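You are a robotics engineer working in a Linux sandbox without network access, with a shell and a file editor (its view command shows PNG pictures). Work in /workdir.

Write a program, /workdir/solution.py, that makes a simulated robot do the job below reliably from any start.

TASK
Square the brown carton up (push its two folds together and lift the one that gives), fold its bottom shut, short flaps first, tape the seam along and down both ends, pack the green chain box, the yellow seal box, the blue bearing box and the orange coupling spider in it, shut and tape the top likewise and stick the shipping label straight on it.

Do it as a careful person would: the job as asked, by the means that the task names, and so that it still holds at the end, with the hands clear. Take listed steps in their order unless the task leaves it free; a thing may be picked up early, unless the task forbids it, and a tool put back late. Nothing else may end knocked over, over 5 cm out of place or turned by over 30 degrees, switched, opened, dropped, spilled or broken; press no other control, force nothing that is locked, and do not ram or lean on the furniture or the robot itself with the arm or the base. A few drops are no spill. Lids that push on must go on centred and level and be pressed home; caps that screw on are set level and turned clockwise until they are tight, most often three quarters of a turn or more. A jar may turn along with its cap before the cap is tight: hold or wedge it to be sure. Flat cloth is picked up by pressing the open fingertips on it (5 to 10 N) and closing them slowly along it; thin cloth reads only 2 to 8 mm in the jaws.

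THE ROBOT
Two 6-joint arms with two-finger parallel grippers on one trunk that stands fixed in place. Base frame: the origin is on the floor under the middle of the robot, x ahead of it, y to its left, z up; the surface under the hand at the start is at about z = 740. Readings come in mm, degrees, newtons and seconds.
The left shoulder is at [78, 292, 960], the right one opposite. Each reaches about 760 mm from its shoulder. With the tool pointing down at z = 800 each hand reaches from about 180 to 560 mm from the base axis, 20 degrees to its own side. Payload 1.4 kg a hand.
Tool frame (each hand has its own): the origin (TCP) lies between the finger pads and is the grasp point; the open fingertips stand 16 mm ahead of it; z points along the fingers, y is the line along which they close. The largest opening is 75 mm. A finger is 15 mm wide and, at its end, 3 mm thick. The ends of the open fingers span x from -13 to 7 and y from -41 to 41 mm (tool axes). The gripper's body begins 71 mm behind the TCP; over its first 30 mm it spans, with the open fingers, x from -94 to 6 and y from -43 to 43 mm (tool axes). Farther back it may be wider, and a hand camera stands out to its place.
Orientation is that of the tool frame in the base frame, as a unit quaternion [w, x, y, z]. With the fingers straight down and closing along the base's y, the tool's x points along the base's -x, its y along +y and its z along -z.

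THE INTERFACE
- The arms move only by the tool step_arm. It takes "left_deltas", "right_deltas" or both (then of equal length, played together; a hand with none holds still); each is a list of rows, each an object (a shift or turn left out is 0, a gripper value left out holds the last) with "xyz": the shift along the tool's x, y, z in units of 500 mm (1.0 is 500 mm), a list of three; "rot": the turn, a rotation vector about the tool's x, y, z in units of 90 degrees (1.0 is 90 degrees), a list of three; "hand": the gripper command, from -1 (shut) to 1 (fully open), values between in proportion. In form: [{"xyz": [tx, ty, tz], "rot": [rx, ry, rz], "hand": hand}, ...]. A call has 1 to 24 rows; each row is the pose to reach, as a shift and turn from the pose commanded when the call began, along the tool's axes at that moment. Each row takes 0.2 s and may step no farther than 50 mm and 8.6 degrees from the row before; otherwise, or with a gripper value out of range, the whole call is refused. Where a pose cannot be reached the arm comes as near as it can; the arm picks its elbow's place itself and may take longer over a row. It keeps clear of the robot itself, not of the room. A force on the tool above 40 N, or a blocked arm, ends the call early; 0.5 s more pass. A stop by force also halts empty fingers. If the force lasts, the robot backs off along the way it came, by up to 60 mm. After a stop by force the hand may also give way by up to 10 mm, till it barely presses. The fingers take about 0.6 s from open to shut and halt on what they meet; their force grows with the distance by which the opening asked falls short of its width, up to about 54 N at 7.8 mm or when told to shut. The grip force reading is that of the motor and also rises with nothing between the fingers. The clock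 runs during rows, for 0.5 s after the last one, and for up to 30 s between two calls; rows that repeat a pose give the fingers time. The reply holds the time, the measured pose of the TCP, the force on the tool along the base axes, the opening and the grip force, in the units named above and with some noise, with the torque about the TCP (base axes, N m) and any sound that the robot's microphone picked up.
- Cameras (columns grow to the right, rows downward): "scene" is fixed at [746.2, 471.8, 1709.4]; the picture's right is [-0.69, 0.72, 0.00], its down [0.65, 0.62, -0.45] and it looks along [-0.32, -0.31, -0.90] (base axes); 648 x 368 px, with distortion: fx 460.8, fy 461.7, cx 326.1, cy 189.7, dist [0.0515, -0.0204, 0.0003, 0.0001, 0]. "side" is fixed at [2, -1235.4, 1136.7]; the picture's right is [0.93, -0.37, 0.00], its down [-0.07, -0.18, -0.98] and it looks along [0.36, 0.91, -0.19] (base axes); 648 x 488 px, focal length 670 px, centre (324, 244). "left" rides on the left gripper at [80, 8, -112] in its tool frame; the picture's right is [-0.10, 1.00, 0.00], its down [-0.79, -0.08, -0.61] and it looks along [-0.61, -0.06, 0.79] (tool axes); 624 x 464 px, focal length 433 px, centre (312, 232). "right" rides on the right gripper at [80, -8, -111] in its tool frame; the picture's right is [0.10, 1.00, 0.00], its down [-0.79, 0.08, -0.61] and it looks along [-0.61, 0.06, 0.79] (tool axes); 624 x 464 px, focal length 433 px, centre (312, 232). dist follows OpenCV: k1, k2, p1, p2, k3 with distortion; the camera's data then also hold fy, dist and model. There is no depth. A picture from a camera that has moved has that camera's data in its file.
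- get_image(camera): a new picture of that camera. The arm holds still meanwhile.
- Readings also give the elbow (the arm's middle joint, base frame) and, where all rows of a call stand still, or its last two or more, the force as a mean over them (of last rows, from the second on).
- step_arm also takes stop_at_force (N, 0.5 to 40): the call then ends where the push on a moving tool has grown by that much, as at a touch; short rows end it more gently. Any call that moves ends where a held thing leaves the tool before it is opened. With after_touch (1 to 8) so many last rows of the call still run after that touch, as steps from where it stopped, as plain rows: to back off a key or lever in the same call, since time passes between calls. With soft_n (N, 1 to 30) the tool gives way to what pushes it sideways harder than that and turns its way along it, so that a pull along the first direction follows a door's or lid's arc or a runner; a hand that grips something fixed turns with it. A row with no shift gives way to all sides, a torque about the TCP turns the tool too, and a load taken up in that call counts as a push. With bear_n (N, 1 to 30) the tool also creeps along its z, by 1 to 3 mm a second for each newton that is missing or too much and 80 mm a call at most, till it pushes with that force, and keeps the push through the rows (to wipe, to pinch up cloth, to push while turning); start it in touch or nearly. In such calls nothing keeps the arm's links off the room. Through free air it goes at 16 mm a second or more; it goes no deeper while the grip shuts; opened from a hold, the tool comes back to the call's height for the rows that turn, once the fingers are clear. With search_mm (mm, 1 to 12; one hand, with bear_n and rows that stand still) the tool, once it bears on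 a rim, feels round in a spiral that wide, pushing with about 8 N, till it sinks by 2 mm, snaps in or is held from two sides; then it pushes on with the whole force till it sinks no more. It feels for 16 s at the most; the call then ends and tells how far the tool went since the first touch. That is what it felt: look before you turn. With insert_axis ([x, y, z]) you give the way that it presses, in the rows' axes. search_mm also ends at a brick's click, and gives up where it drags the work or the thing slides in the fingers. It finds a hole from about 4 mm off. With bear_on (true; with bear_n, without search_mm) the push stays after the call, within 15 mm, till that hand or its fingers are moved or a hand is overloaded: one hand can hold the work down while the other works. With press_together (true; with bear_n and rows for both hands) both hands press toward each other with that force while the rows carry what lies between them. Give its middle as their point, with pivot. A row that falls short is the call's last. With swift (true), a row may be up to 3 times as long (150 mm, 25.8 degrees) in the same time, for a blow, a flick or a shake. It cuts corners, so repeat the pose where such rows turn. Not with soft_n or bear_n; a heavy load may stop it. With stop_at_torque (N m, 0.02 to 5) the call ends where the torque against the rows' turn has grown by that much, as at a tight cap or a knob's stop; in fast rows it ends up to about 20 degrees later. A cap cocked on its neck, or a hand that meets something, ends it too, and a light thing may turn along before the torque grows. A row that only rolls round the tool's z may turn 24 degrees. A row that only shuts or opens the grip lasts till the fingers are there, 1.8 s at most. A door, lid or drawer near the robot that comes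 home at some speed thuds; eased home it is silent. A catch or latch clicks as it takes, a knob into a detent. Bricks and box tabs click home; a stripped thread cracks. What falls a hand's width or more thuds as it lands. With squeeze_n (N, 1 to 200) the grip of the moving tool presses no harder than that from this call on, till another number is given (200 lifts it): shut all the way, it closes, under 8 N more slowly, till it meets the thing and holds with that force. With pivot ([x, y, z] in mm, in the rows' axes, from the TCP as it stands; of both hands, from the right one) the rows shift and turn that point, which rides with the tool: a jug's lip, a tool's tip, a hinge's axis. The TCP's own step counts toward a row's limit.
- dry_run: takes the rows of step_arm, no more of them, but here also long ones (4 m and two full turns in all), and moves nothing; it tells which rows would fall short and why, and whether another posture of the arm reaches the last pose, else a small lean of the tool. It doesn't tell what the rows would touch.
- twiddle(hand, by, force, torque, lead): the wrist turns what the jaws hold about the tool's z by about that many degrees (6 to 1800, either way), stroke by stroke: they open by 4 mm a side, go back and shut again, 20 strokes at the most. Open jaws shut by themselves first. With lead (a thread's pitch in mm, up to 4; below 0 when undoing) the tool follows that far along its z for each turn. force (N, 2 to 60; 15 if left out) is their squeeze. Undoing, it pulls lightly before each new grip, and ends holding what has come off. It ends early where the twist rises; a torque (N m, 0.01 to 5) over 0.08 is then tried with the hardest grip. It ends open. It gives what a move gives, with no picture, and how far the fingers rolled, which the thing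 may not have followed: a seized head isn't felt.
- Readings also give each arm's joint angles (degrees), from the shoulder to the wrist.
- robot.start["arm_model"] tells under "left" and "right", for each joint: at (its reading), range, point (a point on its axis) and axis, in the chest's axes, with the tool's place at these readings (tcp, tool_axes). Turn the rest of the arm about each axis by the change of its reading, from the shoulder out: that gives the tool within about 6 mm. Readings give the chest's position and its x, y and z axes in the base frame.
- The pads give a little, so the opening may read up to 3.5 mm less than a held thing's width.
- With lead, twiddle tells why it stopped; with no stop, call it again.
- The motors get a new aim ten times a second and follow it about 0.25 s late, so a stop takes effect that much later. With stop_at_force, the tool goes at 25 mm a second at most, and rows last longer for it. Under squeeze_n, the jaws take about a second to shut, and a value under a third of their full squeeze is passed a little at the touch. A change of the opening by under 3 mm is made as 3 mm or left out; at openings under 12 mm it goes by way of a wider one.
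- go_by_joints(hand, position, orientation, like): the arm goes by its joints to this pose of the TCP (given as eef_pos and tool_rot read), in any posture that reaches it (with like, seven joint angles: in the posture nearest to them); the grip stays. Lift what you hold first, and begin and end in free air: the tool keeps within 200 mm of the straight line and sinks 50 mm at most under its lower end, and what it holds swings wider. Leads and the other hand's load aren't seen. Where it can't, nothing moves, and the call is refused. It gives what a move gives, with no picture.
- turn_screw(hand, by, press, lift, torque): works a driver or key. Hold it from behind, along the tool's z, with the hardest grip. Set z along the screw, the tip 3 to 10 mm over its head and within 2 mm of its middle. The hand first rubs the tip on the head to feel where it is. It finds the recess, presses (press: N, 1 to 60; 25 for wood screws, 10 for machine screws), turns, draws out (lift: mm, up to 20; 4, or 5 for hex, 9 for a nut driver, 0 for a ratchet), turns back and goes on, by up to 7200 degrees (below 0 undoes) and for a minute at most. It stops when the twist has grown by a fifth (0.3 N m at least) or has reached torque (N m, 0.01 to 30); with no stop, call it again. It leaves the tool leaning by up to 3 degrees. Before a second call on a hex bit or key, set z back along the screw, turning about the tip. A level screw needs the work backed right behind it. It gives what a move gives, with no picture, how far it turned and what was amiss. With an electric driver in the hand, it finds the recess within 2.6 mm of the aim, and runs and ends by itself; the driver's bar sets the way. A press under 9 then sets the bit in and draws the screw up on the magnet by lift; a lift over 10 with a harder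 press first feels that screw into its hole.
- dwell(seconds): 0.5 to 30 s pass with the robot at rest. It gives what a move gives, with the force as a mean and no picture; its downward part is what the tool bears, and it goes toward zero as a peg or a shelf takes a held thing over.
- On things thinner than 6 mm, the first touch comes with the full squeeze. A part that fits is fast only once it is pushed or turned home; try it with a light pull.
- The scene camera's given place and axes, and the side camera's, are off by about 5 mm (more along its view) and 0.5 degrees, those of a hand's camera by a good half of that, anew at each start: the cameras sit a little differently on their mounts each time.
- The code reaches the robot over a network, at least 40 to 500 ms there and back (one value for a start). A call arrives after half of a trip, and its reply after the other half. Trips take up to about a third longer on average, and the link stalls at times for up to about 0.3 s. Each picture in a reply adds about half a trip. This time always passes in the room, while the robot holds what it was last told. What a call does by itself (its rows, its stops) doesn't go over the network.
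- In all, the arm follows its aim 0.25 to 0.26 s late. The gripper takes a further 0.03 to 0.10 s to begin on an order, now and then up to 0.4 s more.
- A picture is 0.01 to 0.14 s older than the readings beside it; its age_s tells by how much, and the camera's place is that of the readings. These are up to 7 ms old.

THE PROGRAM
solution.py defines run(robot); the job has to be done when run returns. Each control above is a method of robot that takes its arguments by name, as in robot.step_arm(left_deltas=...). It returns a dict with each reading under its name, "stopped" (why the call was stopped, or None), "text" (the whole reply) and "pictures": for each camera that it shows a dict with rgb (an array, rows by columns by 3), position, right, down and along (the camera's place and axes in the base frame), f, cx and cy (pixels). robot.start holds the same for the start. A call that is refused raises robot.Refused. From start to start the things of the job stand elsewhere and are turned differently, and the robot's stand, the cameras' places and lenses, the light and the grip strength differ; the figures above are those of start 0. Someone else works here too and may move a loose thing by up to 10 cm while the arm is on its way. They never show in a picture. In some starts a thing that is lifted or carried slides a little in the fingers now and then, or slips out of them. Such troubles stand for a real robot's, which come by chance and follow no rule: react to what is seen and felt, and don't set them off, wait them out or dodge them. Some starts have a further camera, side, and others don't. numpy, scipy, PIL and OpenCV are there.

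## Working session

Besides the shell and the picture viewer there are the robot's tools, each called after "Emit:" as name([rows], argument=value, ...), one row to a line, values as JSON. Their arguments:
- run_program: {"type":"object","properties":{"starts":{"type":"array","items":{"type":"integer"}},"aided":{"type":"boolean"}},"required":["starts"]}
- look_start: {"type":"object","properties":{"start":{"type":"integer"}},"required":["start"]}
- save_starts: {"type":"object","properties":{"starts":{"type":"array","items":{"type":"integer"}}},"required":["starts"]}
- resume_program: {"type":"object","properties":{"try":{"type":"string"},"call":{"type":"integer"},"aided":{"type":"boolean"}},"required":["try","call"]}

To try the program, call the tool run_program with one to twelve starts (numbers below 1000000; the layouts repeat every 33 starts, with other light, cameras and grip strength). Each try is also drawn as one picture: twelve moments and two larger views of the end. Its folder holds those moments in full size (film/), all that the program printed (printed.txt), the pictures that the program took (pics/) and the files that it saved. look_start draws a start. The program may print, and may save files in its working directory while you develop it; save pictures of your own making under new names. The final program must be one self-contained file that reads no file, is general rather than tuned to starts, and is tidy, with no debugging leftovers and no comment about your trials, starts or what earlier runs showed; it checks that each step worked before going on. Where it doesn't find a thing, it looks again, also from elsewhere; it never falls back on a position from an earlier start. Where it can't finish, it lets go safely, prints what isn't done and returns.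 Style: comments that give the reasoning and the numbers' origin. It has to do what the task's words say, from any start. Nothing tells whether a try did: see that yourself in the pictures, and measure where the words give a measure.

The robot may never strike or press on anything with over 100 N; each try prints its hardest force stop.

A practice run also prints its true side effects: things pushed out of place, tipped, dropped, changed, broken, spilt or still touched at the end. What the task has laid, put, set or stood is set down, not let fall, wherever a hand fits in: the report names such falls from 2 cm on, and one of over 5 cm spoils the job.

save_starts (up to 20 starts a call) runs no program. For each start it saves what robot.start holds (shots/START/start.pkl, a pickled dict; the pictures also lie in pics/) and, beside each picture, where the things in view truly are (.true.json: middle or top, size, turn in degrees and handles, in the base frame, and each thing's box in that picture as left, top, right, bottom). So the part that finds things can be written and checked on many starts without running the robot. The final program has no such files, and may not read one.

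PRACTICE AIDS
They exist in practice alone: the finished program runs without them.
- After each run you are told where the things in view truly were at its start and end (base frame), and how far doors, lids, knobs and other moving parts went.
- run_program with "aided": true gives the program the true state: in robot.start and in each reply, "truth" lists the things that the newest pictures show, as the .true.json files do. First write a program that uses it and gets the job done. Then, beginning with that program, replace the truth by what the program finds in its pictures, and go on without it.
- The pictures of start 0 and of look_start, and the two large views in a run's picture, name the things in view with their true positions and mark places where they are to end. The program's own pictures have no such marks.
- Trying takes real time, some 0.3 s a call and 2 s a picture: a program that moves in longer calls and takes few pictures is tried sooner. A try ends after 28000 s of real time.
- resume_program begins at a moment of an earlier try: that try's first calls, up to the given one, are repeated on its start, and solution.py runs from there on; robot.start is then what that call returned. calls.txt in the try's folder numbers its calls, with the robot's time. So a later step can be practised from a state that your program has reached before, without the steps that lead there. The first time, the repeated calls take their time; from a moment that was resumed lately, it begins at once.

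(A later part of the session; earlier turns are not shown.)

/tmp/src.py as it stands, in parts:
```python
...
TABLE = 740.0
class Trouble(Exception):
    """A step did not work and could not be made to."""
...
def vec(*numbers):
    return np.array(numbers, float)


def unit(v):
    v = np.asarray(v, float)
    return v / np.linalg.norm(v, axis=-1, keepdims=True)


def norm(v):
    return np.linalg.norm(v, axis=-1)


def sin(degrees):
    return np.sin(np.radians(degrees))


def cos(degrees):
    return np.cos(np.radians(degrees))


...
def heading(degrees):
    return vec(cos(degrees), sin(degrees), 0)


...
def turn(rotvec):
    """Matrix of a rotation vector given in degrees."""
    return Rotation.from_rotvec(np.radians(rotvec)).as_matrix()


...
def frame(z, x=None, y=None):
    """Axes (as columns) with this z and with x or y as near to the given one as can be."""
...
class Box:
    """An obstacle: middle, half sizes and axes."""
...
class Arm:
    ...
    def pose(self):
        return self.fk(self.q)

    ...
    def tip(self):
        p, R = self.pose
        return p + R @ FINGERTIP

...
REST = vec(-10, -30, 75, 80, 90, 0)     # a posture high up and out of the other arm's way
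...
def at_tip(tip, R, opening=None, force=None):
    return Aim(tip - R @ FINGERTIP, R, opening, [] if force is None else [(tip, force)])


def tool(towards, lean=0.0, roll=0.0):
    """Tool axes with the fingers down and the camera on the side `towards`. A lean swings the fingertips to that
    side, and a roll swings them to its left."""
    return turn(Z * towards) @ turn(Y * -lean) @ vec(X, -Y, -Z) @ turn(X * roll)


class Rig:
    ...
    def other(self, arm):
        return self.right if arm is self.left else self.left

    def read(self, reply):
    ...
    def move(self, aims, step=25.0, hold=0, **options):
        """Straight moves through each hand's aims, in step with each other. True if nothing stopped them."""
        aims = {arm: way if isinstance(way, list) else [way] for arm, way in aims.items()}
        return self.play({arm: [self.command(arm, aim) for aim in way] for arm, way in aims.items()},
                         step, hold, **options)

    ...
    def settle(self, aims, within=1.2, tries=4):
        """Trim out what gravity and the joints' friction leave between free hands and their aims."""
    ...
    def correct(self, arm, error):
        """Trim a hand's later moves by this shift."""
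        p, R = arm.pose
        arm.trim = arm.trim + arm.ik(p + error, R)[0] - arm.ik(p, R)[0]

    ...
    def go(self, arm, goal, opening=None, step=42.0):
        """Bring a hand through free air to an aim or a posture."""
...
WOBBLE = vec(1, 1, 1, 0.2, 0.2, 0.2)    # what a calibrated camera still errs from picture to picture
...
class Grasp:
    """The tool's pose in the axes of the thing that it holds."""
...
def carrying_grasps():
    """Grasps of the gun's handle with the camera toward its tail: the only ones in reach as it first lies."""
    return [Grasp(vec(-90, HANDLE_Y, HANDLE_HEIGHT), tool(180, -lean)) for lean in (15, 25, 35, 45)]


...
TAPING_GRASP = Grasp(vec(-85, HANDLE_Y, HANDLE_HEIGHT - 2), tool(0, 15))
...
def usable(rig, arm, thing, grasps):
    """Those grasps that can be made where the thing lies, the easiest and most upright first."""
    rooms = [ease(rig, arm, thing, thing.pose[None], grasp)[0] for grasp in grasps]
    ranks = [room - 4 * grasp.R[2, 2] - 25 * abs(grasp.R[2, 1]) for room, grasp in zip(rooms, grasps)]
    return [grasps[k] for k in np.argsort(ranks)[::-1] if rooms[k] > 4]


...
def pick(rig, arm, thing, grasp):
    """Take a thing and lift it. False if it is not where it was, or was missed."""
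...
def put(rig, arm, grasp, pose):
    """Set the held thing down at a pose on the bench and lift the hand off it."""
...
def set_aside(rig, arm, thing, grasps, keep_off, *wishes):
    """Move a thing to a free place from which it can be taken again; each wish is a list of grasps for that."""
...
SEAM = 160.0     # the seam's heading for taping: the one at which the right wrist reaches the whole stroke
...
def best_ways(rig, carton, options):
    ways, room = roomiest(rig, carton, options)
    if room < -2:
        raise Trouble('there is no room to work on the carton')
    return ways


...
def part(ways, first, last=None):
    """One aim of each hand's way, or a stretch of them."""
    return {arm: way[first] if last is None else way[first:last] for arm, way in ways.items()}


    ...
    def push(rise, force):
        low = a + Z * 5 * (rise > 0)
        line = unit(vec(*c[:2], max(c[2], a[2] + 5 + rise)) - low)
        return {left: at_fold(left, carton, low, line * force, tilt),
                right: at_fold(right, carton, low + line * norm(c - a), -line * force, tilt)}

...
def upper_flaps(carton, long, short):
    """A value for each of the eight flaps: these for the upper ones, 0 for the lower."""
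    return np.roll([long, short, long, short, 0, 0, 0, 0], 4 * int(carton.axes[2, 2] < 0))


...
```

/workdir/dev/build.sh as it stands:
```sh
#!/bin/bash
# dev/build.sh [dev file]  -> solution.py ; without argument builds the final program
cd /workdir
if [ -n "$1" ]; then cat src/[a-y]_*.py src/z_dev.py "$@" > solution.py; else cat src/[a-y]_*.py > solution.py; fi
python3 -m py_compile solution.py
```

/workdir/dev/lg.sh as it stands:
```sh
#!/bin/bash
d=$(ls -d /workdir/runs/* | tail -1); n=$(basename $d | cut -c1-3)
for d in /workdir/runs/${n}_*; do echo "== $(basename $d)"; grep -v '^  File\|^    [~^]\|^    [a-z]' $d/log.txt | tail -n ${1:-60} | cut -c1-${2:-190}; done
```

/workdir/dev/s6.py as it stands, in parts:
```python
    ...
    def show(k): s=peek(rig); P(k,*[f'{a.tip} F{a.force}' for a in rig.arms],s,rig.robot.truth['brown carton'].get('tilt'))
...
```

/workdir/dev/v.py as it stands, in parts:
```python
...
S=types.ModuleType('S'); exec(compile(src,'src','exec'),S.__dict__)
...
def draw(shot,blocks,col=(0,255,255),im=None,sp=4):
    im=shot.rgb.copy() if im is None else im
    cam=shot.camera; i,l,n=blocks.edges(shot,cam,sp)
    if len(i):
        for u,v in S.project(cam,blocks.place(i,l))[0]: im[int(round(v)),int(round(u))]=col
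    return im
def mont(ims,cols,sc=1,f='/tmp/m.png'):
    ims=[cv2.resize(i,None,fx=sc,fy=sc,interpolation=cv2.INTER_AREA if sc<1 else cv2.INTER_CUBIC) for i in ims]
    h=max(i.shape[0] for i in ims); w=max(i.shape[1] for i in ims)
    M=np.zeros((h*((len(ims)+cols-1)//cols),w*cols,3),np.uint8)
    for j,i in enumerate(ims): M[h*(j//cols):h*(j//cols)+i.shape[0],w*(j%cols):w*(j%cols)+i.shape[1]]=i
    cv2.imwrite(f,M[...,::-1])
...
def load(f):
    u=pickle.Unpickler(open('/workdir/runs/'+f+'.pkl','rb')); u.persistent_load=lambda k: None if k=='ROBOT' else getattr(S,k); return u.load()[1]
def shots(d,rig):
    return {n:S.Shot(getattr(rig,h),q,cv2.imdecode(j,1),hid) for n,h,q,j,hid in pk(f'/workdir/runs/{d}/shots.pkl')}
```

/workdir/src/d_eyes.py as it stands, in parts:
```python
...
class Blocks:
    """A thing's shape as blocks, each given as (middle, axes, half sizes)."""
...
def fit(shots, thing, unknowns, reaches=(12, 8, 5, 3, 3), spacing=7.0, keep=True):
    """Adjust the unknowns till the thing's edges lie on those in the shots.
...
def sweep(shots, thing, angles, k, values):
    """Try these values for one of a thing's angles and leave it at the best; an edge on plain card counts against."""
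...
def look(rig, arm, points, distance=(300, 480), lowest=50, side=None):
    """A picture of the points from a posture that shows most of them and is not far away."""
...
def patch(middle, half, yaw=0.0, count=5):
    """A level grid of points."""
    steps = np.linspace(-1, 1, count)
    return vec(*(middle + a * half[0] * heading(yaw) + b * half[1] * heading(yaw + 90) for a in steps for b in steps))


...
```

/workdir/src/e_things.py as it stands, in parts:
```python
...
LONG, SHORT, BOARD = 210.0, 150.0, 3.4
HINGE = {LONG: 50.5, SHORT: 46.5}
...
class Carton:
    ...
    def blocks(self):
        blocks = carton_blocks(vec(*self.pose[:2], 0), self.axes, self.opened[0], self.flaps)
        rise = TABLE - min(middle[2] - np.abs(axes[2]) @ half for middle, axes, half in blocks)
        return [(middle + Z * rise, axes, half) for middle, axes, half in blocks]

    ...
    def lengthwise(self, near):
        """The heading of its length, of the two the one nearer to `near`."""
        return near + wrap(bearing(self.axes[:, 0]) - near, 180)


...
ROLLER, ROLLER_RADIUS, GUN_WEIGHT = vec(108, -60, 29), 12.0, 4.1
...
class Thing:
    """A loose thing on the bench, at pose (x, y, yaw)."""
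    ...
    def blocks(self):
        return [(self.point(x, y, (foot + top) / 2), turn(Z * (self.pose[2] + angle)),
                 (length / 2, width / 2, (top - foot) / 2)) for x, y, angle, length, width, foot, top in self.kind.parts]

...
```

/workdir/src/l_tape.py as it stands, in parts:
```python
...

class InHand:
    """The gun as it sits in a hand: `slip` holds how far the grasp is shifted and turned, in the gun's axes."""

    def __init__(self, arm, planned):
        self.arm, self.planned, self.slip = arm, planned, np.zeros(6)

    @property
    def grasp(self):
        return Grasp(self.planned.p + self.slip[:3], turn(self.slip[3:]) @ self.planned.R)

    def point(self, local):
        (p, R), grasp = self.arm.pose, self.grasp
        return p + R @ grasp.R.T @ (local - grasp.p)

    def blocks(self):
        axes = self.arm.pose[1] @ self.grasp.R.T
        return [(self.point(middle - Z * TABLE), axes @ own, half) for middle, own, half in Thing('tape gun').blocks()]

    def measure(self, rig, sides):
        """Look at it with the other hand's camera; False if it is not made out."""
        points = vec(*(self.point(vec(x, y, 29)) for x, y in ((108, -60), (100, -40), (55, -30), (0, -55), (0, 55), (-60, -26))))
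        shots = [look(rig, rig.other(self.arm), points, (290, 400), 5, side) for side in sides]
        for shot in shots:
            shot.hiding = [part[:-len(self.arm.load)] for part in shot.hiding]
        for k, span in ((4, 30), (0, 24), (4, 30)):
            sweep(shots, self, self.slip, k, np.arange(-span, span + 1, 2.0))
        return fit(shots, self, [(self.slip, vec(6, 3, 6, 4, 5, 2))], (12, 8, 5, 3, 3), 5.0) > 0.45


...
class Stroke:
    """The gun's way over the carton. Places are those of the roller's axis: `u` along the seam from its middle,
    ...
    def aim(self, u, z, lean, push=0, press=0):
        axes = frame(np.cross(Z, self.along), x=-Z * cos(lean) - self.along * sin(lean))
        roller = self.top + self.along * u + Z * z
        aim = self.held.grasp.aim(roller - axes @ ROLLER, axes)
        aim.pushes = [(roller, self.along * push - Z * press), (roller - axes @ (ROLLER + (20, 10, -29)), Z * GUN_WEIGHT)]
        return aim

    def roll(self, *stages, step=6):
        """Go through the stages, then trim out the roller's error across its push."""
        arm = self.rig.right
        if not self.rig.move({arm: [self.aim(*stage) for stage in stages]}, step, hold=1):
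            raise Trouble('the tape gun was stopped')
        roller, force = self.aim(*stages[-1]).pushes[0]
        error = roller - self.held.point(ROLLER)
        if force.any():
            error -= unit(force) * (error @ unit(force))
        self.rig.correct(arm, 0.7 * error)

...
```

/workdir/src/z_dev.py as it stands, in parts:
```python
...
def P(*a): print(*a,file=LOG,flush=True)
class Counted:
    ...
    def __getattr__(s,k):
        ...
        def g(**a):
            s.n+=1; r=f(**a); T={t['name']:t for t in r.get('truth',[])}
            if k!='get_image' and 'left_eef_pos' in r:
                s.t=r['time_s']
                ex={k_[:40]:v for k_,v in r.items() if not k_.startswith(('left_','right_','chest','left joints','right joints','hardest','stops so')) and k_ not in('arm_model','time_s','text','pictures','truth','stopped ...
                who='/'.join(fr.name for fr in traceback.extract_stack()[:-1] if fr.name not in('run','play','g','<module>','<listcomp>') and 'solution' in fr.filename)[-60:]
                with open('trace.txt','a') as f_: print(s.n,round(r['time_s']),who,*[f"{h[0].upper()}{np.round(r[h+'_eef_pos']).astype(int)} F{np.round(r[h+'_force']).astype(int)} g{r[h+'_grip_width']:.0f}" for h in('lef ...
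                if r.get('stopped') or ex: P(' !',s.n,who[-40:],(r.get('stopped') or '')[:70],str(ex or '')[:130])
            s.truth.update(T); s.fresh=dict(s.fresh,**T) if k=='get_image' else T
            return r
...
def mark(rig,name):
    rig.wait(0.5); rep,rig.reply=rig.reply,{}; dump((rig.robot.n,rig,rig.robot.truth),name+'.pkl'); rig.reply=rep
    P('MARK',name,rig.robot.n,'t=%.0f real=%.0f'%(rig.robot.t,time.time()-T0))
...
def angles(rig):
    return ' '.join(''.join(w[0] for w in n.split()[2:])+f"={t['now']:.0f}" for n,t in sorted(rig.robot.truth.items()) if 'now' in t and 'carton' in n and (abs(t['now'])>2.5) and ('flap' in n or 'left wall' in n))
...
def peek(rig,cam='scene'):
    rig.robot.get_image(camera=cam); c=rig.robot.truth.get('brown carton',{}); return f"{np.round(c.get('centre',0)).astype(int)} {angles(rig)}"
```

```bash
cd /workdir/dev && cat > t8.py <<'E'
from v import *
rig=load('046_start17/gun'); sh=shots('046_start17',rig); print(list(sh))
h=S.InHand(rig.right,S.TAPING_GRASP); L=list(sh.values())[-2:]; ims=[]
for s in L:
    s.hiding=[p[:-27] for p in s.hiding]
    h.slip[:]=0; im=draw(s,S.Blocks(h.blocks()),(255,0,255)); h.slip[:]=rig.held; ims.append(draw(s,S.Blocks(h.blocks()),im=im))
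for n in (355,359): ims.append(cv2.resize(cv2.imread(f'/workdir/runs/046_start17/pics/{n}_scene.png')[30:262,230:542,::-1],None,fx=2,fy=2,interpolation=cv2.INTER_CUBIC))
mont(ims,2)
E
ls ../runs/046_start17/pics | grep png | tr '\n' ' '; python3 t8.py; tail -16 ../runs/046_start17/trace.txt | cut -c1-150
```

```text
379_right.png 389_left.png 391_left.png 396_scene.png 398_scene.png 400_scene.png 402_scene.png 404_scene.png 406_scene.png 408_scene.png 410_scene.png [329, 339, 341]
335 538 main/take_gun/pick/grip L[ 259  339 1240] F[ 0 -1 -2] g75 R[ 599 -352  773] F[-1  0  3] g22  
336 540 main/take_gun/pick/shift L[ 259  339 1240] F[ 0 -1 -2] g75 R[ 590 -348  819] F[ 0  0 -5] g22  
337 544 main/go L[ 259  339 1240] F[ 1 -1 -2] g75 R[ 589   -7 1193] F[-1 -1 -5] g22  
338 547 main/measure/look/go L[ 435  155 1146] F[ 1 -1  1] g75 R[ 589   -7 1193] F[ 1  0 -4] g22  
340 548 main/measure/look/go L[ 517  116 1109] F[2 0 1] g75 R[ 589   -7 1193] F[ 1  0 -4] g22  
342 551 main/mark/wait L[ 517  116 1109] F[1 0 1] g75 R[ 589   -7 1193] F[ 1  0 -4] g22  
343 553 main/hold/go L[ 375   78 1027] F[ 2 -2  0] g58 R[ 589   -7 1193] F[ 0  0 -4] g22  
344 557 main/hold/move L[368  82 940] F[-2  2 21] g58 R[ 589   -7 1193] F[ 1  0 -4] g22  
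346 560 main/roll/move L[368  82 940] F[-2  1 20] g58 R[ 573    8 1101] F[ 3  2 -4] g22  
348 561 main/roll/move L[368  82 940] F[-3  1 20] g58 R[ 562   13 1101] F[ 4  1 -3] g22  
350 564 main/roll/move L[368  82 940] F[-2  2 21] g58 R[ 552   18 1101] F[ 8 -1 -3] g22  {'heard': 'rip'}
352 566 main/roll/move L[368  82 940] F[-2  2 21] g58 R[ 551   17 1126] F[ 4 -2 -5] g22  {'heard': 'rip'}
354 571 main/roll/move L[368  82 940] F[-2  1 19] g58 R[ 524   26 1152] F[3 1 1] g22  
356 574 main/roll/move L[368  82 940] F[-2  2 19] g58 R[ 487   49 1153] F[-1 -1 -2] g22  {'heard': 'snap, rip'}
358 576 main/roll/move L[368  82 940] F[-2  3 20] g58 R[ 447   68 1154] F[3 1 0] g22  {'heard': 'rip'}
360 578 main/mark/wait L[368  82 940] F[-2  2 19] g58 R[ 447   68 1154] F[2 2 1] g22  [ WARN:0@0.794] global loadsave.cpp:275 findDecoder imread_('/workdir/runs/046_start17/pics/355_scene.png'): can't open/read file: check file path/integrity
Traceback (most recent call last):
  File "/workdir/dev/t8.py", line 7, in <module>
    for n in (355,359): ims.append(cv2.resize(cv2.imread(f'/workdir/runs/046_start17/pics/{n}_scene.png')[30:262,230:542,::-1],None,fx=2,fy=2,interpolation=cv2.INTER_CUBIC))
                                              ~~~~~~~~~~~~~~~~~~~~~~~~~~~~~~~~~~~~~~~~~~~~~~~~~~~~~~~~~~~^^^^^^^^^^^^^^^^^^^^^
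TypeError: 'NoneType' object is not subscriptable
```

View /tmp/m.png

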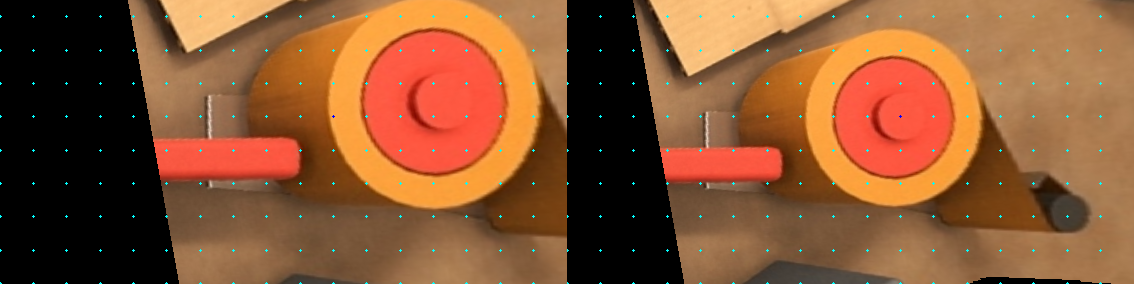

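```bash
cd /workdir/dev && sed -i 's/(355,359)/(406,410)/' t8.py && python3 t8.py
```

```text
[329, 339, 341]
```

View /tmp/m.png

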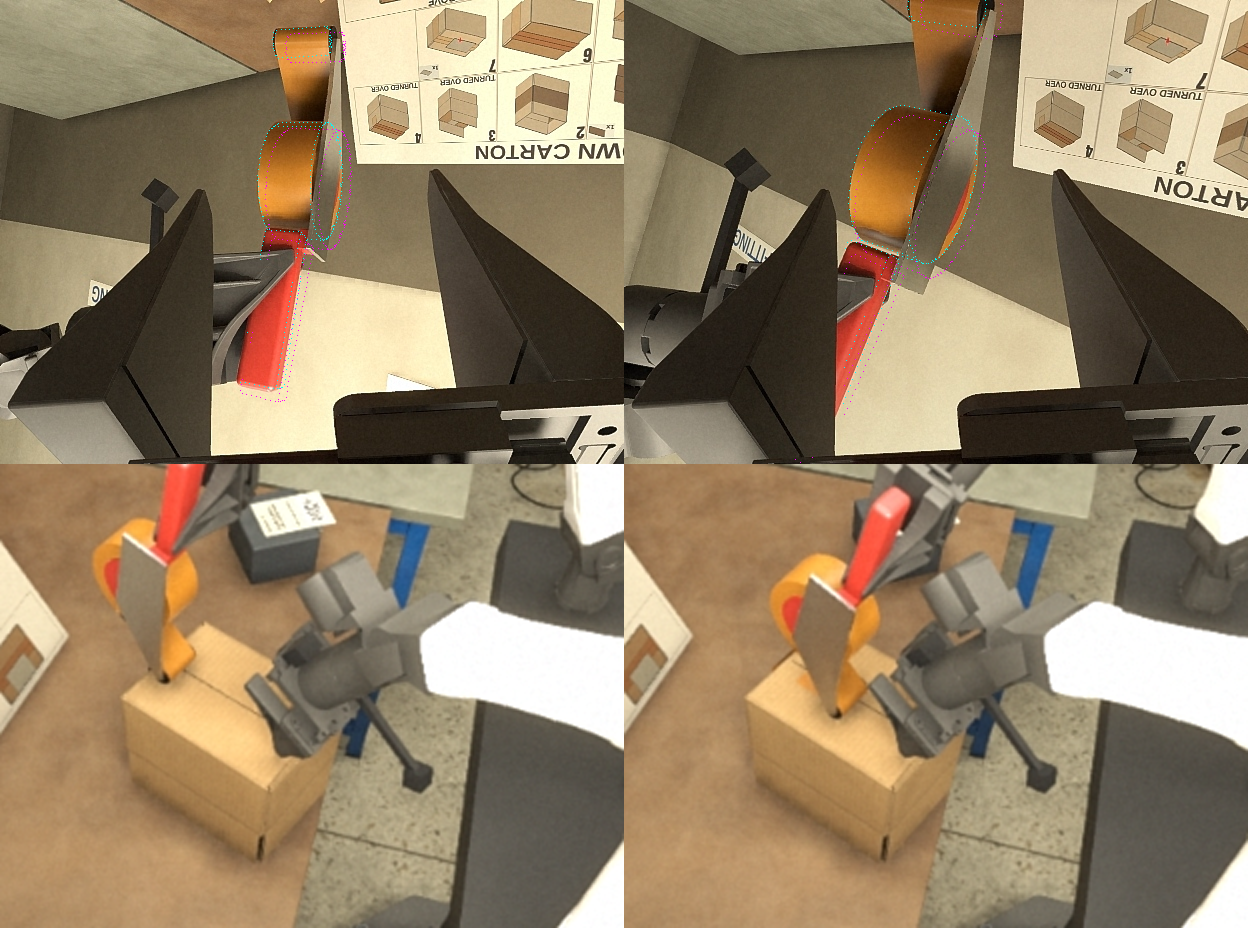

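```bash
cd /workdir/runs; for r in 029 030 031 032; do echo == $r; grep -h "heard" ${r}_start1/trace.txt | cut -c1-140 | head -14; done; sed -n 1,12p 030_start1/log.txt | cut -c1-200; cat ../dev/e14.py 2>/dev/null | cut -c1-200 | head -30
```

```text
== 029
== 030
== 031
== 032
384 451 step L[313 172 909] F[ 7  7 -9] g75 R[ 413  110 1067] F[-8 -3 10] g22  {'right hand out of reach, approached as far as the arm can':
[401s #324] start: c[388,-16,866] yaw-90 ey[-0.0,-0.0,-1.0] exz0.00 th87 r1 bb=89 fb=90 ft=4 lb=95 rb=91 | L e[11,-21,15] F[1,-1,20] g58 | R e[-9,-20,-11] F[0,-4,-6] g22
[406s #331] edge: c[388,-16,866] yaw-90 ey[-0.0,-0.0,-1.0] exz0.00 th87 r1 bb=89 fb=90 ft=4 lb=95 rb=91 | L e[11,-21,15] F[0,-3,18] g58 | R e[-6,-2,1] F[1,0,-2] g22
    roller [ 398. -115.  937.] xg [0.03, -0.08, -1.0] dC [-10.  -2.  -0.] dH [-8.  0.  2.] [] 
[409s #336] top: c[388,-16,866] yaw-90 ey[-0.0,-0.0,-1.0] exz0.00 th87 r1 bb=90 fb=90 ft=4 lb=95 rb=91 | L e[11,-21,14] F[0,-2,17] g58 | R e[-1,-1,18] F[0,-1,2] g22
    roller [ 396. -107.  931.] xg [0.02, -0.14, -0.99] dC [-10.  -1.   2.] dH [-8. -0.  4.] [] 
[415s #343] top3: c[388,-16,866] yaw-90 ey[0.0,-0.0,-1.0] exz0.00 th87 r1 bb=90 fb=90 ft=4 lb=95 rb=91 | L e[11,-21,14] F[2,-2,19] g58 | R e[-3,0,22] F[-1,-2,1] g22
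    roller [394. -26. 932.] xg [0.01, -0.15, -0.99] dC [-10.  -1.   1.] dH [-9.  1.  3.] [] 
MARK mid 344
[421s #350] released: c[388,-16,866] yaw-90 ey[0.0,-0.0,-1.0] exz0.00 th87 r1 bb=90 fb=90 lb=95 rb=91 | L e[-1,1,0] F[0,-1,-1] g58 | R e[-3,0,22] F[0,-2,1] g22
    roller [394. -26. 932.] xg [0.01, -0.15, -0.99] dC [-10.   1.   1.] dH [-8.  1.  3.] [] 
[424s #355] top4: c[389,-16,866] yaw-90 ey[0.0,0.0,-1.0] exz-0.00 th87 r1 bb=90 fb=90 lb=95 rb=91 | L e[-1,1,0] F[1,0,-2] g58 | R e[-3,-1,22] F[0,-2,1] g22
    roller [396.  24. 932.] xg [0.01, -0.15, -0.99] dC [-10.  -0.   0.] dH [-9.  1.  3.] [] 
```

```bash
cd /workdir; python3 -c "
import cv2
im=cv2.imread('runs/046_start17/pics/389_left.png'); im=cv2.rotate(im,cv2.ROTATE_180)
print(im.shape)"; ls runs/046_start17/film | tr '\n' ' '; ls pics start0 | head -20; grep -n "tape\|snap\|rip" -i runs/046_start17/calls.txt | head
```

```text
(464, 624, 3)
00_442s.png 01_467s.png 02_491s.png 03_548s.png 04_557s.png 05_560s.png 06_561s.png 07_564s.png 08_566s.png 09_574s.png 10_576s.png 11_578s.png pics:

start0:
pics
```

```bash
cd /workdir && python3 - <<'E'
s=open('src/l_tape.py').read()
a=s.index("    def roll(self")
s=s[:a]+'''    def roller(self):
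        way = self.held.point(ROLLER) - self.top
        return way @ self.along, way[2]

    def roll(self, *stages, step=6):
        """Go through the stages, then trim out the roller's error across its push."""
        arm = self.rig.right
        if not self.rig.move({arm: [self.aim(*stage) for stage in stages]}, step, hold=1):
            raise Trouble('the tape gun was stopped')
        roller, force = self.aim(*stages[-1]).pushes[0]
        error = roller - self.held.point(ROLLER)
        if force.any():
            error -= unit(force) * (error @ unit(force))
        self.rig.correct(arm, 0.6 * error)

    def hold(self, u, aside, tools, opening):
        """Press the flaps down with the left hand at a point of the top; returns its way there."""
        point = self.top + self.along * u + heading(self.seam - 90) * aside + Z * 2
        ways = best_ways(self.rig, self.carton, [
            {self.rig.left: [at_tip(point + Z * up, tool(self.seam, -pitch, roll), opening, -Z * force)
                             for up, force in ((75, 0), (38 if opening else 10, 0), (0, 14))]} for pitch, roll in tools])
        self.rig.go(self.rig.left, ways[self.rig.left][0])
        self.rig.settle(part(ways, 0), 2.5, 2)
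        self.rig.move(part(ways, 1, 3), 8, hold=2)
        return ways[self.rig.left]

    def let_go(self, way):
        self.rig.move({self.rig.left: way[1::-1]}, 10)

    def up_the_wall(self):
        """The tape sticks only where the roller presses, so the wall and its edge are found by feel."""
        u = -self.END
        self.roll((u - 25, -DOWN, 12), step=12)
        self.roll((u - 12, -DOWN, 12))
        self.roll((u, -DOWN, 12, 4))
        self.top += self.along * (self.roller()[0] - u)
        self.roll((u, -DOWN / 2, 12, 4), step=4)
        for z in range(-9, 28, 3):
            self.roll((u, z, 12, 4), step=4)
            if self.roller()[0] > u + 6:
                break
        else:
            raise Trouble('the roller does not find the edge')
        self.top += Z * (self.roller()[1] - ROLLER_RADIUS)
        self.roll((u + 12, ROLLER_RADIUS, 12, 0, 4))
        self.along_the_top((u + 24, 13))
        self.top += Z * (self.roller()[1] - ROLLER_RADIUS)

    def along_the_top(self, *places):
        for u, lean in places:
            self.roll((u, ROLLER_RADIUS, lean, 0, 4.5), step=5)

    def down_the_wall(self):
        for u in np.arange(-15, 20, 3) + self.END:
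            self.roll((u, 6, 48, 0, 2.5), step=4)
            if self.roller()[1] < 6:
                break
        else:
            raise Trouble('the roller does not find the edge')
        self.top += self.along * (self.roller()[0] - self.END)
        self.roll((self.END, -2, 48, -3.5), step=4)
        self.top += self.along * (self.roller()[0] - self.END)
        for z in (-DOWN / 2, -DOWN):
            self.roll((self.END, z, 48, -4), step=4)
'''
s=s.replace("class InHand:","DOWN = 52.0     # how far the tape goes down the end walls; the card shows about 45 mm\n\n\nclass InHand:")
open('src/l_tape.py','w').write(s)
E
cat > dev/s7.py <<'E'
FROM='046_start17/gun'
def main(rig):
    carton=rig.things[-1]; gun=rig.things[0]
    s=Stroke(rig,carton); s.held=InHand(rig.right,TAPING_GRASP); s.held.slip=rig.held; t0=s.top.copy()
    f=s.roll
    def roll(*a,**k):
        n=len(rig.heard); f(*a,**k); r=s.held.point(ROLLER)-t0
        P(rig.robot.n,np.round(a[-1]).astype(int).tolist(),np.round([r@s.along,r@heading(s.seam-90),r[2]]).astype(int).tolist(),rig.heard[n:] or '')
    s.roll=roll
    way=s.hold(80,0,[(p,0) for p in (35,45,25)],58); s.top[2]=rig.left.tip[2]-2; P('top',s.top-t0)
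    s.up_the_wall(); s.along_the_top((-55,15),(-10,15)); P('top',s.top-t0,peek(rig))
    s.let_go(way); way=s.hold(-10,58,[(p,r) for p in (25,35,15) for r in (24,32)],0); P(rig.left.tip,peek(rig))
    s.along_the_top((25,25),(60,38),(90,48)); P(peek(rig)); s.down_the_wall(); P('top',s.top-t0,peek(rig))
    rig.top=s.top; mark(rig,'end')
    for lean in (42,36,30,24,18):
        du=25*cos(lean)-11*sin(lean); dz=11*cos(lean)+25*sin(lean)
        s.roll((s.END-12+max(12,du+1),-DOWN-(48-lean)*0.6,lean,-1))
        if any('snap' in h for h in rig.heard[-1:]): break
    s.roll((s.END+40,-40,30)); s.roll((s.END+50,60,25),step=15); P(peek(rig)); s.let_go(way); P(peek(rig)); mark(rig,'cut')
E
sed -i "s/if r.get('stopped') or ex: P/if r.get('stopped') or (ex and ex!={'heard':'rip'}): P/" src/z_dev.py; dev/build.sh dev/s7.py
```

```text
(no output)
```

Emit:
resume_program(try="046_start17", call=342, aided=true)

```text
start 17: the program ran to its end; ended at 629 s after 43 calls; force stops 0; side effects: sp gun is still touched; picture: runs/047_start17/film.png
truly, at the start (base frame, mm): brown carton middle [461.0, 97.0, 742.0], turned -66.0 degrees; green chain box middle [470.0, 394.0, 752.0], turned 174.0 degrees; brown carton inside top [421.0, 79.0, 818.0], turned -66.0 degrees; yellow seal box middle [598.0, 308.0, 755.0], turned -13.0 degrees; blue bearing box middle [627.0, 459.0, 750.0], turned -10.0 degrees; orange coupling spider middle [653.0, 94.0, 749.0], turned -169.0 degrees; shipping label middle [478.0, -413.0, 815.0], turned -58.0 degrees; brown carton back bottom flap middle [442.0, -76.0, 751.0], turned to 0.0 degrees (shut 90.0, open 0.0); brown carton front bottom flap middle [380.0, 61.0, 742.0], turned to 0.0 degrees (shut 90.0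, open 0.0); brown carton left bottom flap middle [371.0, 90.0, 748.0], turned to 0.0 degrees (shut 90.0, open 0.0); brown carton right bottom flap middle [458.0, -102.0, 744.0], turned to -0.0 degrees (shut 90.0, open 0.0); brown carton back wall middle [523.0, -39.0, 751.0], turned to 178.0 degrees (shut 90.0, open 0.0); brown carton left wall middle [449.0, 125.0, 748.0], turned to 2.0 degrees (shut 90.0, open 0.0); red tape gun middle [506.0, -234.0, 769.0], turned -2.0 degrees; brown carton back top flap middle [604.0, -2.0, 751.0], turned to 0.0 degrees (shut 90.0, open 0.0); brown carton left top flap middle [526.0, 160.0, 748.0], turned to 0.0 degrees (shut 90.0, open 0.0)
truly, at the end (base frame, mm): brown carton middle [428.0, -22.0, 866.0], turned -22.0 degrees; green chain box middle [469.0, 421.0, 752.0], turned 136.0 degrees; brown carton inside top [457.0, 50.0, 911.0], turned -22.0 degrees; yellow seal box middle [542.0, 488.0, 755.0], turned 91.0 degrees; blue bearing box middle [627.0, 459.0, 750.0], turned -10.0 degrees; orange coupling spider middle [471.0, 506.0, 749.0], turned 121.0 degrees; shipping label middle [478.0, -413.0, 815.0], turned -58.0 degrees; red tape gun middle [297.0, 119.0, 1109.0], turned -15.0 degrees; brown carton back bottom flap middle [475.0, 84.0, 917.0], turned to 90.3 degrees (shut 90.0, open 0.0); brown carton right bottom flap middle [523.0, 24.0, 913.0], turned to 90.0 degrees (shut 90.0, open 0.0); brown carton back wall middle [489.0, 119.0, 866.0], turned to 91.7 degrees (shut 90.0, open 0.0); brown carton left bottom flap middle [395.0, 73.0, 913.0], turned to 90.1 degrees (shut 90.0, open 0.0); brown carton front bottom flap middle [442.0, 14.0, 917.0], turned to 90.2 degrees (shut 90.0, open 0.0); brown carton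 right wall middle [558.0, 9.0, 866.0], turned to 88.3 degrees (shut 90.0, open 0.0); brown carton left wall middle [360.0, 89.0, 866.0], turned to 88.3 degrees (shut 90.0, open 0.0); brown carton back top flap middle [490.0, 120.0, 778.0], turned to -1.0 degrees (shut 90.0, open 0.0)
truly, parts that move: brown carton back bottom flap turns from 90 (shut) to 0 (open) degrees: 0 at the start, 0 to 90.3 on the way, 90.3 at the end; brown carton front bottom flap turns from 90 (shut) to 0 (open) degrees: 0 at the start, 0 to 90.3 on the way, 90.2 at the end; brown carton left bottom flap turns from 90 (shut) to 0 (open) degrees: 0 at the start, 0 to 90.1 on the way, 90.1 at the end; brown carton right bottom flap turns from 90 (shut) to 0 (open) degrees: -0 at the start, -0 to 90.1 on the way, 90 at the end; brown carton back wall turns from 90 (shut) to 0 (open) degrees: 178 at the start, 91.6 to 178 on the way, 91.7 at the end; brown carton left wall turns from 90 (shut) to 0 (open) degrees: 2 at the start, 2 to 88.4 on the way, 88.3 at the end; brown carton back top flap turns from 90 (shut) to 0 (open) degrees: 0 at the start, -10.3 to 1.6 on the way, -1 at the end; brown carton left top flap turns from 90 (shut) to 0 (open) degrees: 0 at the start, 0 to 0 on the way, 0 at the end
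```

```bash
cd /workdir && dev/lg.sh 70 170
```

```text
== 047_start17
top [ 0.   0.  -7.6]
345 [-145, -52, 12] [-144, -1, -57] 
346 [-132, -52, 12] [-132, 0, -60] 
347 [-120, -52, 12, 4] [-122, 1, -59] ['rip']
348 [-120, -26, 12, 4] [-122, -1, -35] ['rip']
349 [-120, -9, 12, 4] [-122, -2, -18] 
350 [-120, -6, 12, 4] [-121, 0, -13] ['rip']
351 [-120, -3, 12, 4] [-117, 4, -8] 
352 [-120, 0, 12, 4] [-116, 4, -6] 
353 [-120, 3, 12, 4] [-116, 2, -4] 
354 [-120, 6, 12, 4] [-114, 1, -2] 
355 [-108, 12, 12, 0, 4] [-122, -8, -9] ['rip']
356 [-96, 12, 13, 0, 4] [-117, -4, -6] 
357 [-55, 12, 15, 0, 4] [-53, 8, 0] 
358 [-10, 12, 15, 0, 4] [-12, 3, -1] 
top [  1.3  -0.5 -18.3] [429 -19 866] bbf=90 fbf=90 lbf=90 lw=88 rbf=90
 ! 360 main/let_go/move  {'left hand out of reach, approached as fa': 'row 5 (row 5: the arm would meet the other arm; short by 9.0 mm and 1.0 degrees)'}
[473.5  92.3 906.1] [427 -23 866] bbf=90 btf=-3 fbf=90 lbf=90 lw=88 rbf=90
 ! 365 main/along_the_top/roll/roll/move  {'heard': 'snap'}
365 [25, 12, 25, 0, 4] [26, -1, 0] ['snap']
366 [60, 12, 38, 0, 4] [58, -4, 1] 
367 [90, 12, 48, 0, 4] [87, -7, 3] ['rip']
[426 -26 866] bbf=90 btf=-4 fbf=90 lbf=90 lw=88 rbf=90
369 [105, 6, 48, 0, 2] [116, -13, -27] 
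370 [120, -2, 48, -4] [107, -11, -28] 
371 [120, -26, 48, -4] [105, 1, -44] 
372 [120, -52, 48, -4] [105, 2, -71] 
top [ 12.6  -5.4 -18.3] [426 -26 866] bbf=90 btf=-5 fbf=90 lbf=90 lw=88 rbf=90
MARK end 374 t=611 real=130
375 [121, -56, 42, -1] [108, 6, -72] 
376 [123, -59, 36, -1] [115, 10, -72] 
377 [126, -63, 30, -1] [124, 14, -73] 
378 [128, -66, 24, -1] [131, 15, -72] 
379 [130, -70, 18, -1] [139, 17, -70] 
380 [160, -40, 30] [144, -32, -89] 
381 [170, 60, 25] [152, -6, 32] 
[424 -33 865] bbf=90 btf=-10 fbf=90 lbf=90 lw=88 rbf=90
[428 -22 866] bbf=90 fbf=90 lbf=90 lw=88 rbf=90
MARK cut 385 t=629 real=150
```

```bash
cd /workdir/runs/047_start17; ls pics | grep png | tr '\n' ' '; python3 - <<'E'
import cv2,glob,numpy as np
F=sorted(glob.glob('pics/*scene.png'))
ims=[cv2.resize(cv2.imread(f)[60:250,250:480],None,fx=1.9,fy=1.9,interpolation=cv2.INTER_CUBIC) for f in F]
cv2.imwrite('/tmp/m.png',np.vstack([np.hstack(ims[:3]),np.hstack(ims[3:6])]))
E
```

```text
412_scene.png 417_scene.png 421_scene.png 426_scene.png 435_scene.png 437_scene.png 
```

View /tmp/m.png

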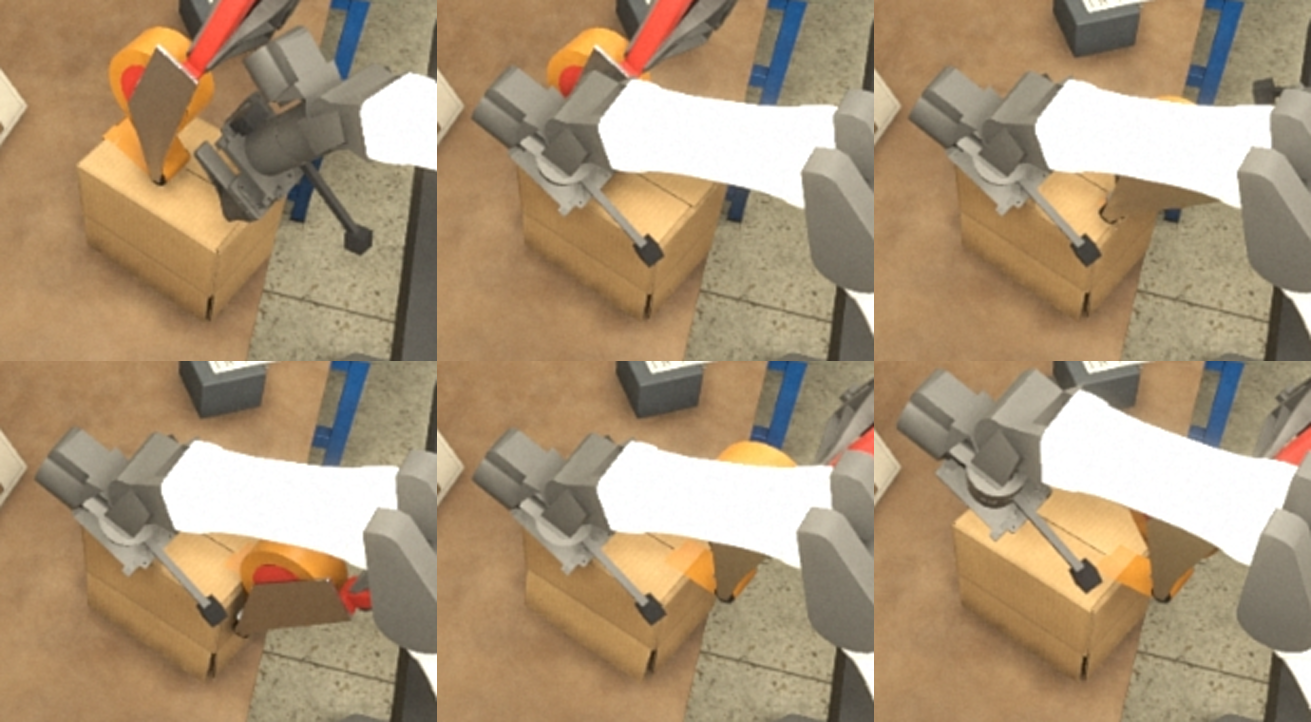

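```bash
cd /workdir && cat src/f_survey.py | sed -n 1,75p
```

```text
# -------------------------------------------------------------------- survey

BENCH = Plan((130, -720), (900, 720), 5.0)
WOBBLE = vec(1, 1, 1, 0.2, 0.2, 0.2)    # what a calibrated camera still errs from picture to picture
# The two fingertips' outlines in the left hand's picture, in pixels from the middle of each tip.
TIP_OUTLINES = vec([(-42.7, 53), (-4.5, 0.2), (4.7, 1), (12.5, 26), (13.3, 69)],
                   [(-1.5, 70), (-6.3, 27.8), (-4.2, 1.3), (4.5, -0.2), (46, 47.8)])


def overview(rig, arm):
    """Four pictures that cover an arm's half of the bench."""
    rig.go(rig.other(arm), REST, 75)
    shots = [look(rig, arm, patch(vec(x, y * arm.side, TABLE), (160, 190)), (400, 520), 45)
             for x, y in ((330, 450), (620, 450), (620, 120), (330, 120))]
    # The bench top is the commonest brown; the carton is yellower, hence a lower percentile there.
    tones = np.concatenate([shot.tones[shot.clear] for shot in shots])
    brown = tones[(np.abs(tones[:, 1:] - 0.62) < 0.32).all(1)]
    arm.bench_tone = vec(*(np.percentile(brown[:, k], share) for k, share in enumerate((50, 50, 40))))
    return shots


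def measure_mount(arm, shots):
    """Where the camera sits on its hand, from where the open fingertips appear."""
    p, R = arm.pose
    tips = p + vec((6, -39 * arm.side, 16), (6, 39 * arm.side, 16)) @ R.T

    def pixels(shift):
        return project(arm.camera(arm.q, np.r_[shift, 0, 0, 0]), tips)[0]

    found = []
    for expected, corners in zip(pixels([0, 0, 0]), TIP_OUTLINES * (arm.side, 1)):
        points = np.concatenate([np.linspace(a, b, 8)[1:-1] for a, b in zip(corners, corners[1:])])
        normals = np.repeat(unit(np.diff(corners, axis=0)) @ vec([0, 1], [-1, 0]), 6, 0)
        places = expected + np.stack(np.meshgrid(*[np.arange(-28, 28.1, 0.5)] * 2), -1).reshape(-1, 1, 2)
        contrast = sum(np.minimum(norm(shot.sample(shot.tones, places + points + normals)
                                       - shot.sample(shot.tones, places + points - normals)), 1).mean(1)
                       for shot in shots)
        found.append(places[contrast.argmax(), 0])
    arm.mount[:3] = least_squares(lambda shift: (pixels(shift) - found).ravel(), np.zeros(3)).x


def spot_flat_carton(shots):
    """Rough place and turn of the flat carton, up to a half turn."""
    card = BENCH.share(shots, TABLE + 8, COLOURS['card'])
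    return Carton(BENCH.match([(card, rectangle(LONG + SHORT, 250))], range(-135, 45, 3), 260)[1])


def calibrate(rig, carton):
    """Find both arms' errors from pictures of the flat carton, taken in postures as unlike as can be.
    Moves `carton` to its place and returns the pictures; None if they do not agree."""
    shots = []
    for arm in rig.arms[::-1]:
        rig.go(rig.other(arm), REST, 75)
        q, seen = viewpoints(rig, arm, patch(carton.middle, (180, 125), carton.pose[2]), (280, 460), 35, count=80000)
        q = q[seen.mean(1) >= min(0.6, np.percentile(seen.mean(1), 70))]
        chosen = [q[0]]
        while len(chosen) < 8:
            chosen.append(q[norm((q[:, None] - chosen) * (1, 1, 1, 1, 1, 0.6)).min(1).argmax()])
        for posture in sorted(chosen, key=lambda posture: posture[5]):
            if rig.route(arm, posture, 75) is not None:
                rig.go(arm, posture, 75)
                shots.append(snap(rig, arm))
        measure_mount(arm, [shot for shot in shots if shot.arm is arm])
    return shots if solve_errors(rig, shots, carton) else None


def solve_errors(rig, shots, carton):
    # Spreads: the joints, the mount and the base err about this much from start to start.
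    errors = [unknown for arm in rig.arms for unknown in
              ((arm.offset, vec(0.7, 0.7, 0.7, 2.5, 2.5, 2.5)), (arm.mount, vec(0.5, 0.5, 0.5, 0.3, 0.3, 0.3)),
               (arm.seat, vec(6, 4, 4, 0.4, 0.7, 0)))]
    fit(shots, carton, errors + [(carton.pose, vec(15, 15, 3))], (45, 35, 25, 16, 10, 6, 4))
    # The slots between the flaps lie off the middle and tell the carton from its half-turned twin.
    shares = [[fit([shot], carton.moved(carton.pose + (0, 0, half)), [(shot.wobble, WOBBLE)], (4, 3), keep=False)
               for shot in shots] for half in (0, 180)]
```

```bash
cd /workdir && cat > src/l_tape.py <<'E'


# -------------------------------------------------------------------- taping

DOWN = 50.0     # how far the tape goes down the end walls; the card shows about 45 mm


class InHand:
    """The gun as it sits in a hand: `slip` holds how far the grasp is shifted and turned, in the gun's axes."""

    def __init__(self, arm, planned):
        self.arm, self.planned, self.slip = arm, planned, np.zeros(6)
        self.beside = []

    @property
    def grasp(self):
        return Grasp(self.planned.p + self.slip[:3], turn(self.slip[3:]) @ self.planned.R)

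    def point(self, local):
        (p, R), grasp = self.arm.pose, self.grasp
        return p + R @ grasp.R.T @ (local - grasp.p)

    def blocks(self):
        axes = self.arm.pose[1] @ self.grasp.R.T
        return self.beside + [(self.point(middle - Z * TABLE), axes @ own, half)
                              for middle, own, half in Thing('tape gun').blocks()]

    def measure(self, rig, carton, sides):
        """Measure it against the carton, with both in the other hand's pictures: the tape sticks only within about
        12 mm of the seam, and the two arms together err as much. False if it is not made out."""
        gun = [self.point(vec(x, y, 29)) for x, y in ((108, -60), (100, -40), (55, -30), (0, -55), (0, 55))]
        points = np.vstack([gun * 2, patch(carton.middle + Z * HINGE[LONG], (LONG / 2, SHORT / 2), carton.lengthwise(0), 3)])
        shots = [look(rig, rig.other(self.arm), points, (330, 440), 20, side) for side in sides]
        for shot in shots:
            shot.hiding = [part[:-len(self.arm.load)] for part in shot.hiding]
        cameras = [(shot.wobble, 4 * WOBBLE) for shot in shots] + [(carton.flaps, upper_flaps(carton, 3, 0))]
        fit(shots, carton, cameras, (24, 16, 10, 6, 4))
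        self.beside = []
        for k, span in ((4, 30), (0, 24), (1, 14), (4, 30)):
            sweep(shots, self, self.slip, k, np.arange(-span, span + 1, 2.0))
        slip = [(self.slip, vec(8, 8, 8, 2, 4, 2))]
        share = fit(shots, self, slip, (12, 8, 5, 3), 5.0)
        self.beside = carton.blocks()
        return min(share, fit(shots, self, slip + cameras[:-1], (4, 3, 3), 5.0)) > 0.42


def take_gun(rig, gun):
    keep_off = [Box(rig.bench.spot, (190, 230, 100))]
    for _ in range(4):
        if not usable(rig, rig.right, gun, [TAPING_GRASP]):
            set_aside(rig, rig.right, gun, carrying_grasps(), keep_off, [TAPING_GRASP])
        if pick(rig, rig.right, gun, TAPING_GRASP):
            return InHand(rig.right, TAPING_GRASP)
    raise Trouble('the tape gun could not be picked up')


class Stroke:
    """The gun's way over the carton. Places are those of the roller's axis: `u` along the seam from its middle,
    `z` above the carton's top. The gun leans toward where it goes; `push` acts that way and `press` downward."""

    END = LONG / 2 + BOARD + ROLLER_RADIUS

    def __init__(self, rig, carton, held):
        self.rig, self.carton, self.held = rig, carton, held
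        self.seam = carton.lengthwise(SEAM)
        self.along, self.top = heading(self.seam), carton.middle + Z * (HINGE[LONG] + BOARD)

    def aim(self, u, z, lean, push=0, press=0):
        axes = frame(np.cross(Z, self.along), x=-Z * cos(lean) - self.along * sin(lean))
        force = self.along * push - Z * press
        # The pads let the roller give way by 1.7 mm a newton, which the readings do not show.
        roller = self.top + self.along * u + Z * z + axes[:, 1] * 1.7 * (force @ axes[:, 1])
        aim = self.held.grasp.aim(roller - axes @ ROLLER, axes)
        aim.pushes = [(roller, force), (roller - axes @ (ROLLER + (20, 10, -29)), Z * GUN_WEIGHT)]
        return aim

    def roll(self, *stages, step=5):
        """Go through the stages and trim out the roller's error across its push. Returns how far it has gone
        beyond the last one along the push."""
        arm = self.rig.right
        if not self.rig.move({arm: [self.aim(*stage) for stage in stages]}, step, hold=1):
            raise Trouble('the tape gun was stopped')
        roller, force = self.aim(*stages[-1]).pushes[0]
        error, way = roller - self.held.point(ROLLER), force / max(norm(force), 0.01)
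        self.rig.correct(arm, np.clip(0.6 * (error - way * (error @ way)), -5, 5))
        return -error @ way

    def hold(self, u, aside, tools, opening, force):
        """Press the flaps down with the left hand at a point of the top; returns its way there."""
        rig, arm = self.rig, self.rig.left
        point = self.top + self.along * u + heading(self.seam - 90) * aside
        ways = best_ways(rig, self.carton, [
            {arm: [at_tip(point + Z * up, tool(self.seam, -pitch, roll), opening, -Z * force * (up == 0))
                   for up in ((75, 60, 0) if opening else (50, 15, 0))]} for pitch, roll in tools])
        rig.go(arm, ways[arm][0])
        rig.move(part(ways, 1), 12)
        rig.settle(part(ways, 1), 2.0, 2)
        rig.move(part(ways, 2), 8, hold=2)
        # A carton that stands on its flaps sways with the hand.
        rig.correct(arm, (point - arm.tip) * (1, 1, 0))
        rig.move(part(ways, 2), hold=1)
        return ways[arm]

    def let_go(self, way):
        self.rig.move({self.rig.left: [way[1], at_tip(way[0].pushes[0][0] + self.along * 15, way[0].R)]}, 10)

    def up_the_wall(self):
        u, radius = -self.END, ROLLER_RADIUS
        self.roll((u - 25, -DOWN, 12), step=12)
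        self.roll((u - 10, -DOWN, 12))
        self.roll((u, -DOWN, 12, 3.5))
        self.roll((u, -DOWN / 2, 12, 3.5), step=4)
        self.roll((u, -4, 12, 3.5), step=4)
        self.roll((u + 3, 8, 12, 3), (u + 8, radius, 12, 2.2, 1), (u + 14, radius, 12, 1.2, 2.5), (u + 26, radius, 13, 0, 3.5), step=3)

    def along_the_top(self, *places):
        for u, lean in places:
            self.top -= Z * self.roll((u, ROLLER_RADIUS, lean, 0, 4))

    def down_the_wall(self):
        for u in np.arange(-20, 20, 4) + self.END:
            if self.roll((u, ROLLER_RADIUS, 48, 0, 4), step=4) > 9:
                break
        else:
            raise Trouble('the roller does not find the edge')
        u = self.END
        for z, push in ((-6, 2.5), (-12, 3.5), (-DOWN * 0.6, 3.5), (-DOWN, 3.5)):
            u -= self.roll((u, z, 48, -push), step=4)
        return u
E
cat > dev/s7.py <<'E'
FROM='046_start17/gun'
def main(rig):
    carton=rig.things[-1]; gun=rig.things[0]
    s=Stroke(rig,carton,InHand(rig.right,TAPING_GRASP)); t0=s.top.copy()
    f=s.roll
    def roll(*a,**k):
        n=len(rig.heard); e=f(*a,**k); r=s.held.point(ROLLER)-t0
        P(rig.robot.n,np.round(a[-1]).astype(int).tolist(),np.round([r@s.along,r@heading(s.seam-90),r[2]]).astype(int).tolist(),round(e),rig.heard[n:] or ''); return e
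    s.roll=roll
    def true():
        peek(rig); T=rig.robot.truth; c=np.add(T['brown carton']['centre'],T['brown carton back wall']['centre'])/2; a=heading(T['brown carton']['yaw']+180)
        r=np.array(T['red tape gun']['centre'])-c-Z*54.5; m=s.held.point(vec(-30.5,-9.5,29))-t0
        P('  true',np.round([r@a,r@np.cross(a,Z),r[2]]),'model',np.round([m@s.along,m@heading(s.seam-90),m[2]]),c,angles(rig))
    rig.go(rig.left,REST); s.roll((-s.END-25,25,12)); s.roll((-s.END-25,25,12))
    ok=s.held.measure(rig,carton,(s.seam-10,s.seam-50)); P('held',ok,SHARE[0],s.held.slip); true()
    way=s.hold(80,0,[(p,0) for p in (35,45,25)],62,14); P(rig.left.tip-t0)
    s.up_the_wall(); true(); s.along_the_top((-75,14),(-45,15),(-15,15)); true()
    s.let_go(way); way=s.hold(-10,58,[(p,r) for p in (25,35,15) for r in (24,32)],0,12); P(rig.left.tip-t0)
    s.along_the_top((15,22),(40,32),(65,41),(88,48)); true(); u=s.down_the_wall(); true()
    rig.dev=(s.top,s.held.slip,u,way); mark(rig,'end')
    for lean in (44,40,36,32,28,24,20):
        du=25*cos(lean)-11*sin(lean)
        s.roll((u-12+max(12,du),-DOWN,lean,-2))
        if any('snap' in h for h in rig.heard[-1:]): break
    s.roll((s.END+30,-30,30)); s.roll((s.END+40,60,25),step=15); P(peek(rig)); s.let_go(way); mark(rig,'cut')
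    put(rig,rig.right,TAPING_GRASP,gun.pose.copy()); rig.go(rig.right,REST)
    for arm,e in ((rig.left,1),(rig.right,-1)):
        look(rig,arm,patch(s.top+s.along*80*e-Z*20,(50,50)),(250,330),20,s.seam+90-90*e)
    mark(rig,'taped')
E
dev/build.sh dev/s7.py
```

```text
(no output)
```

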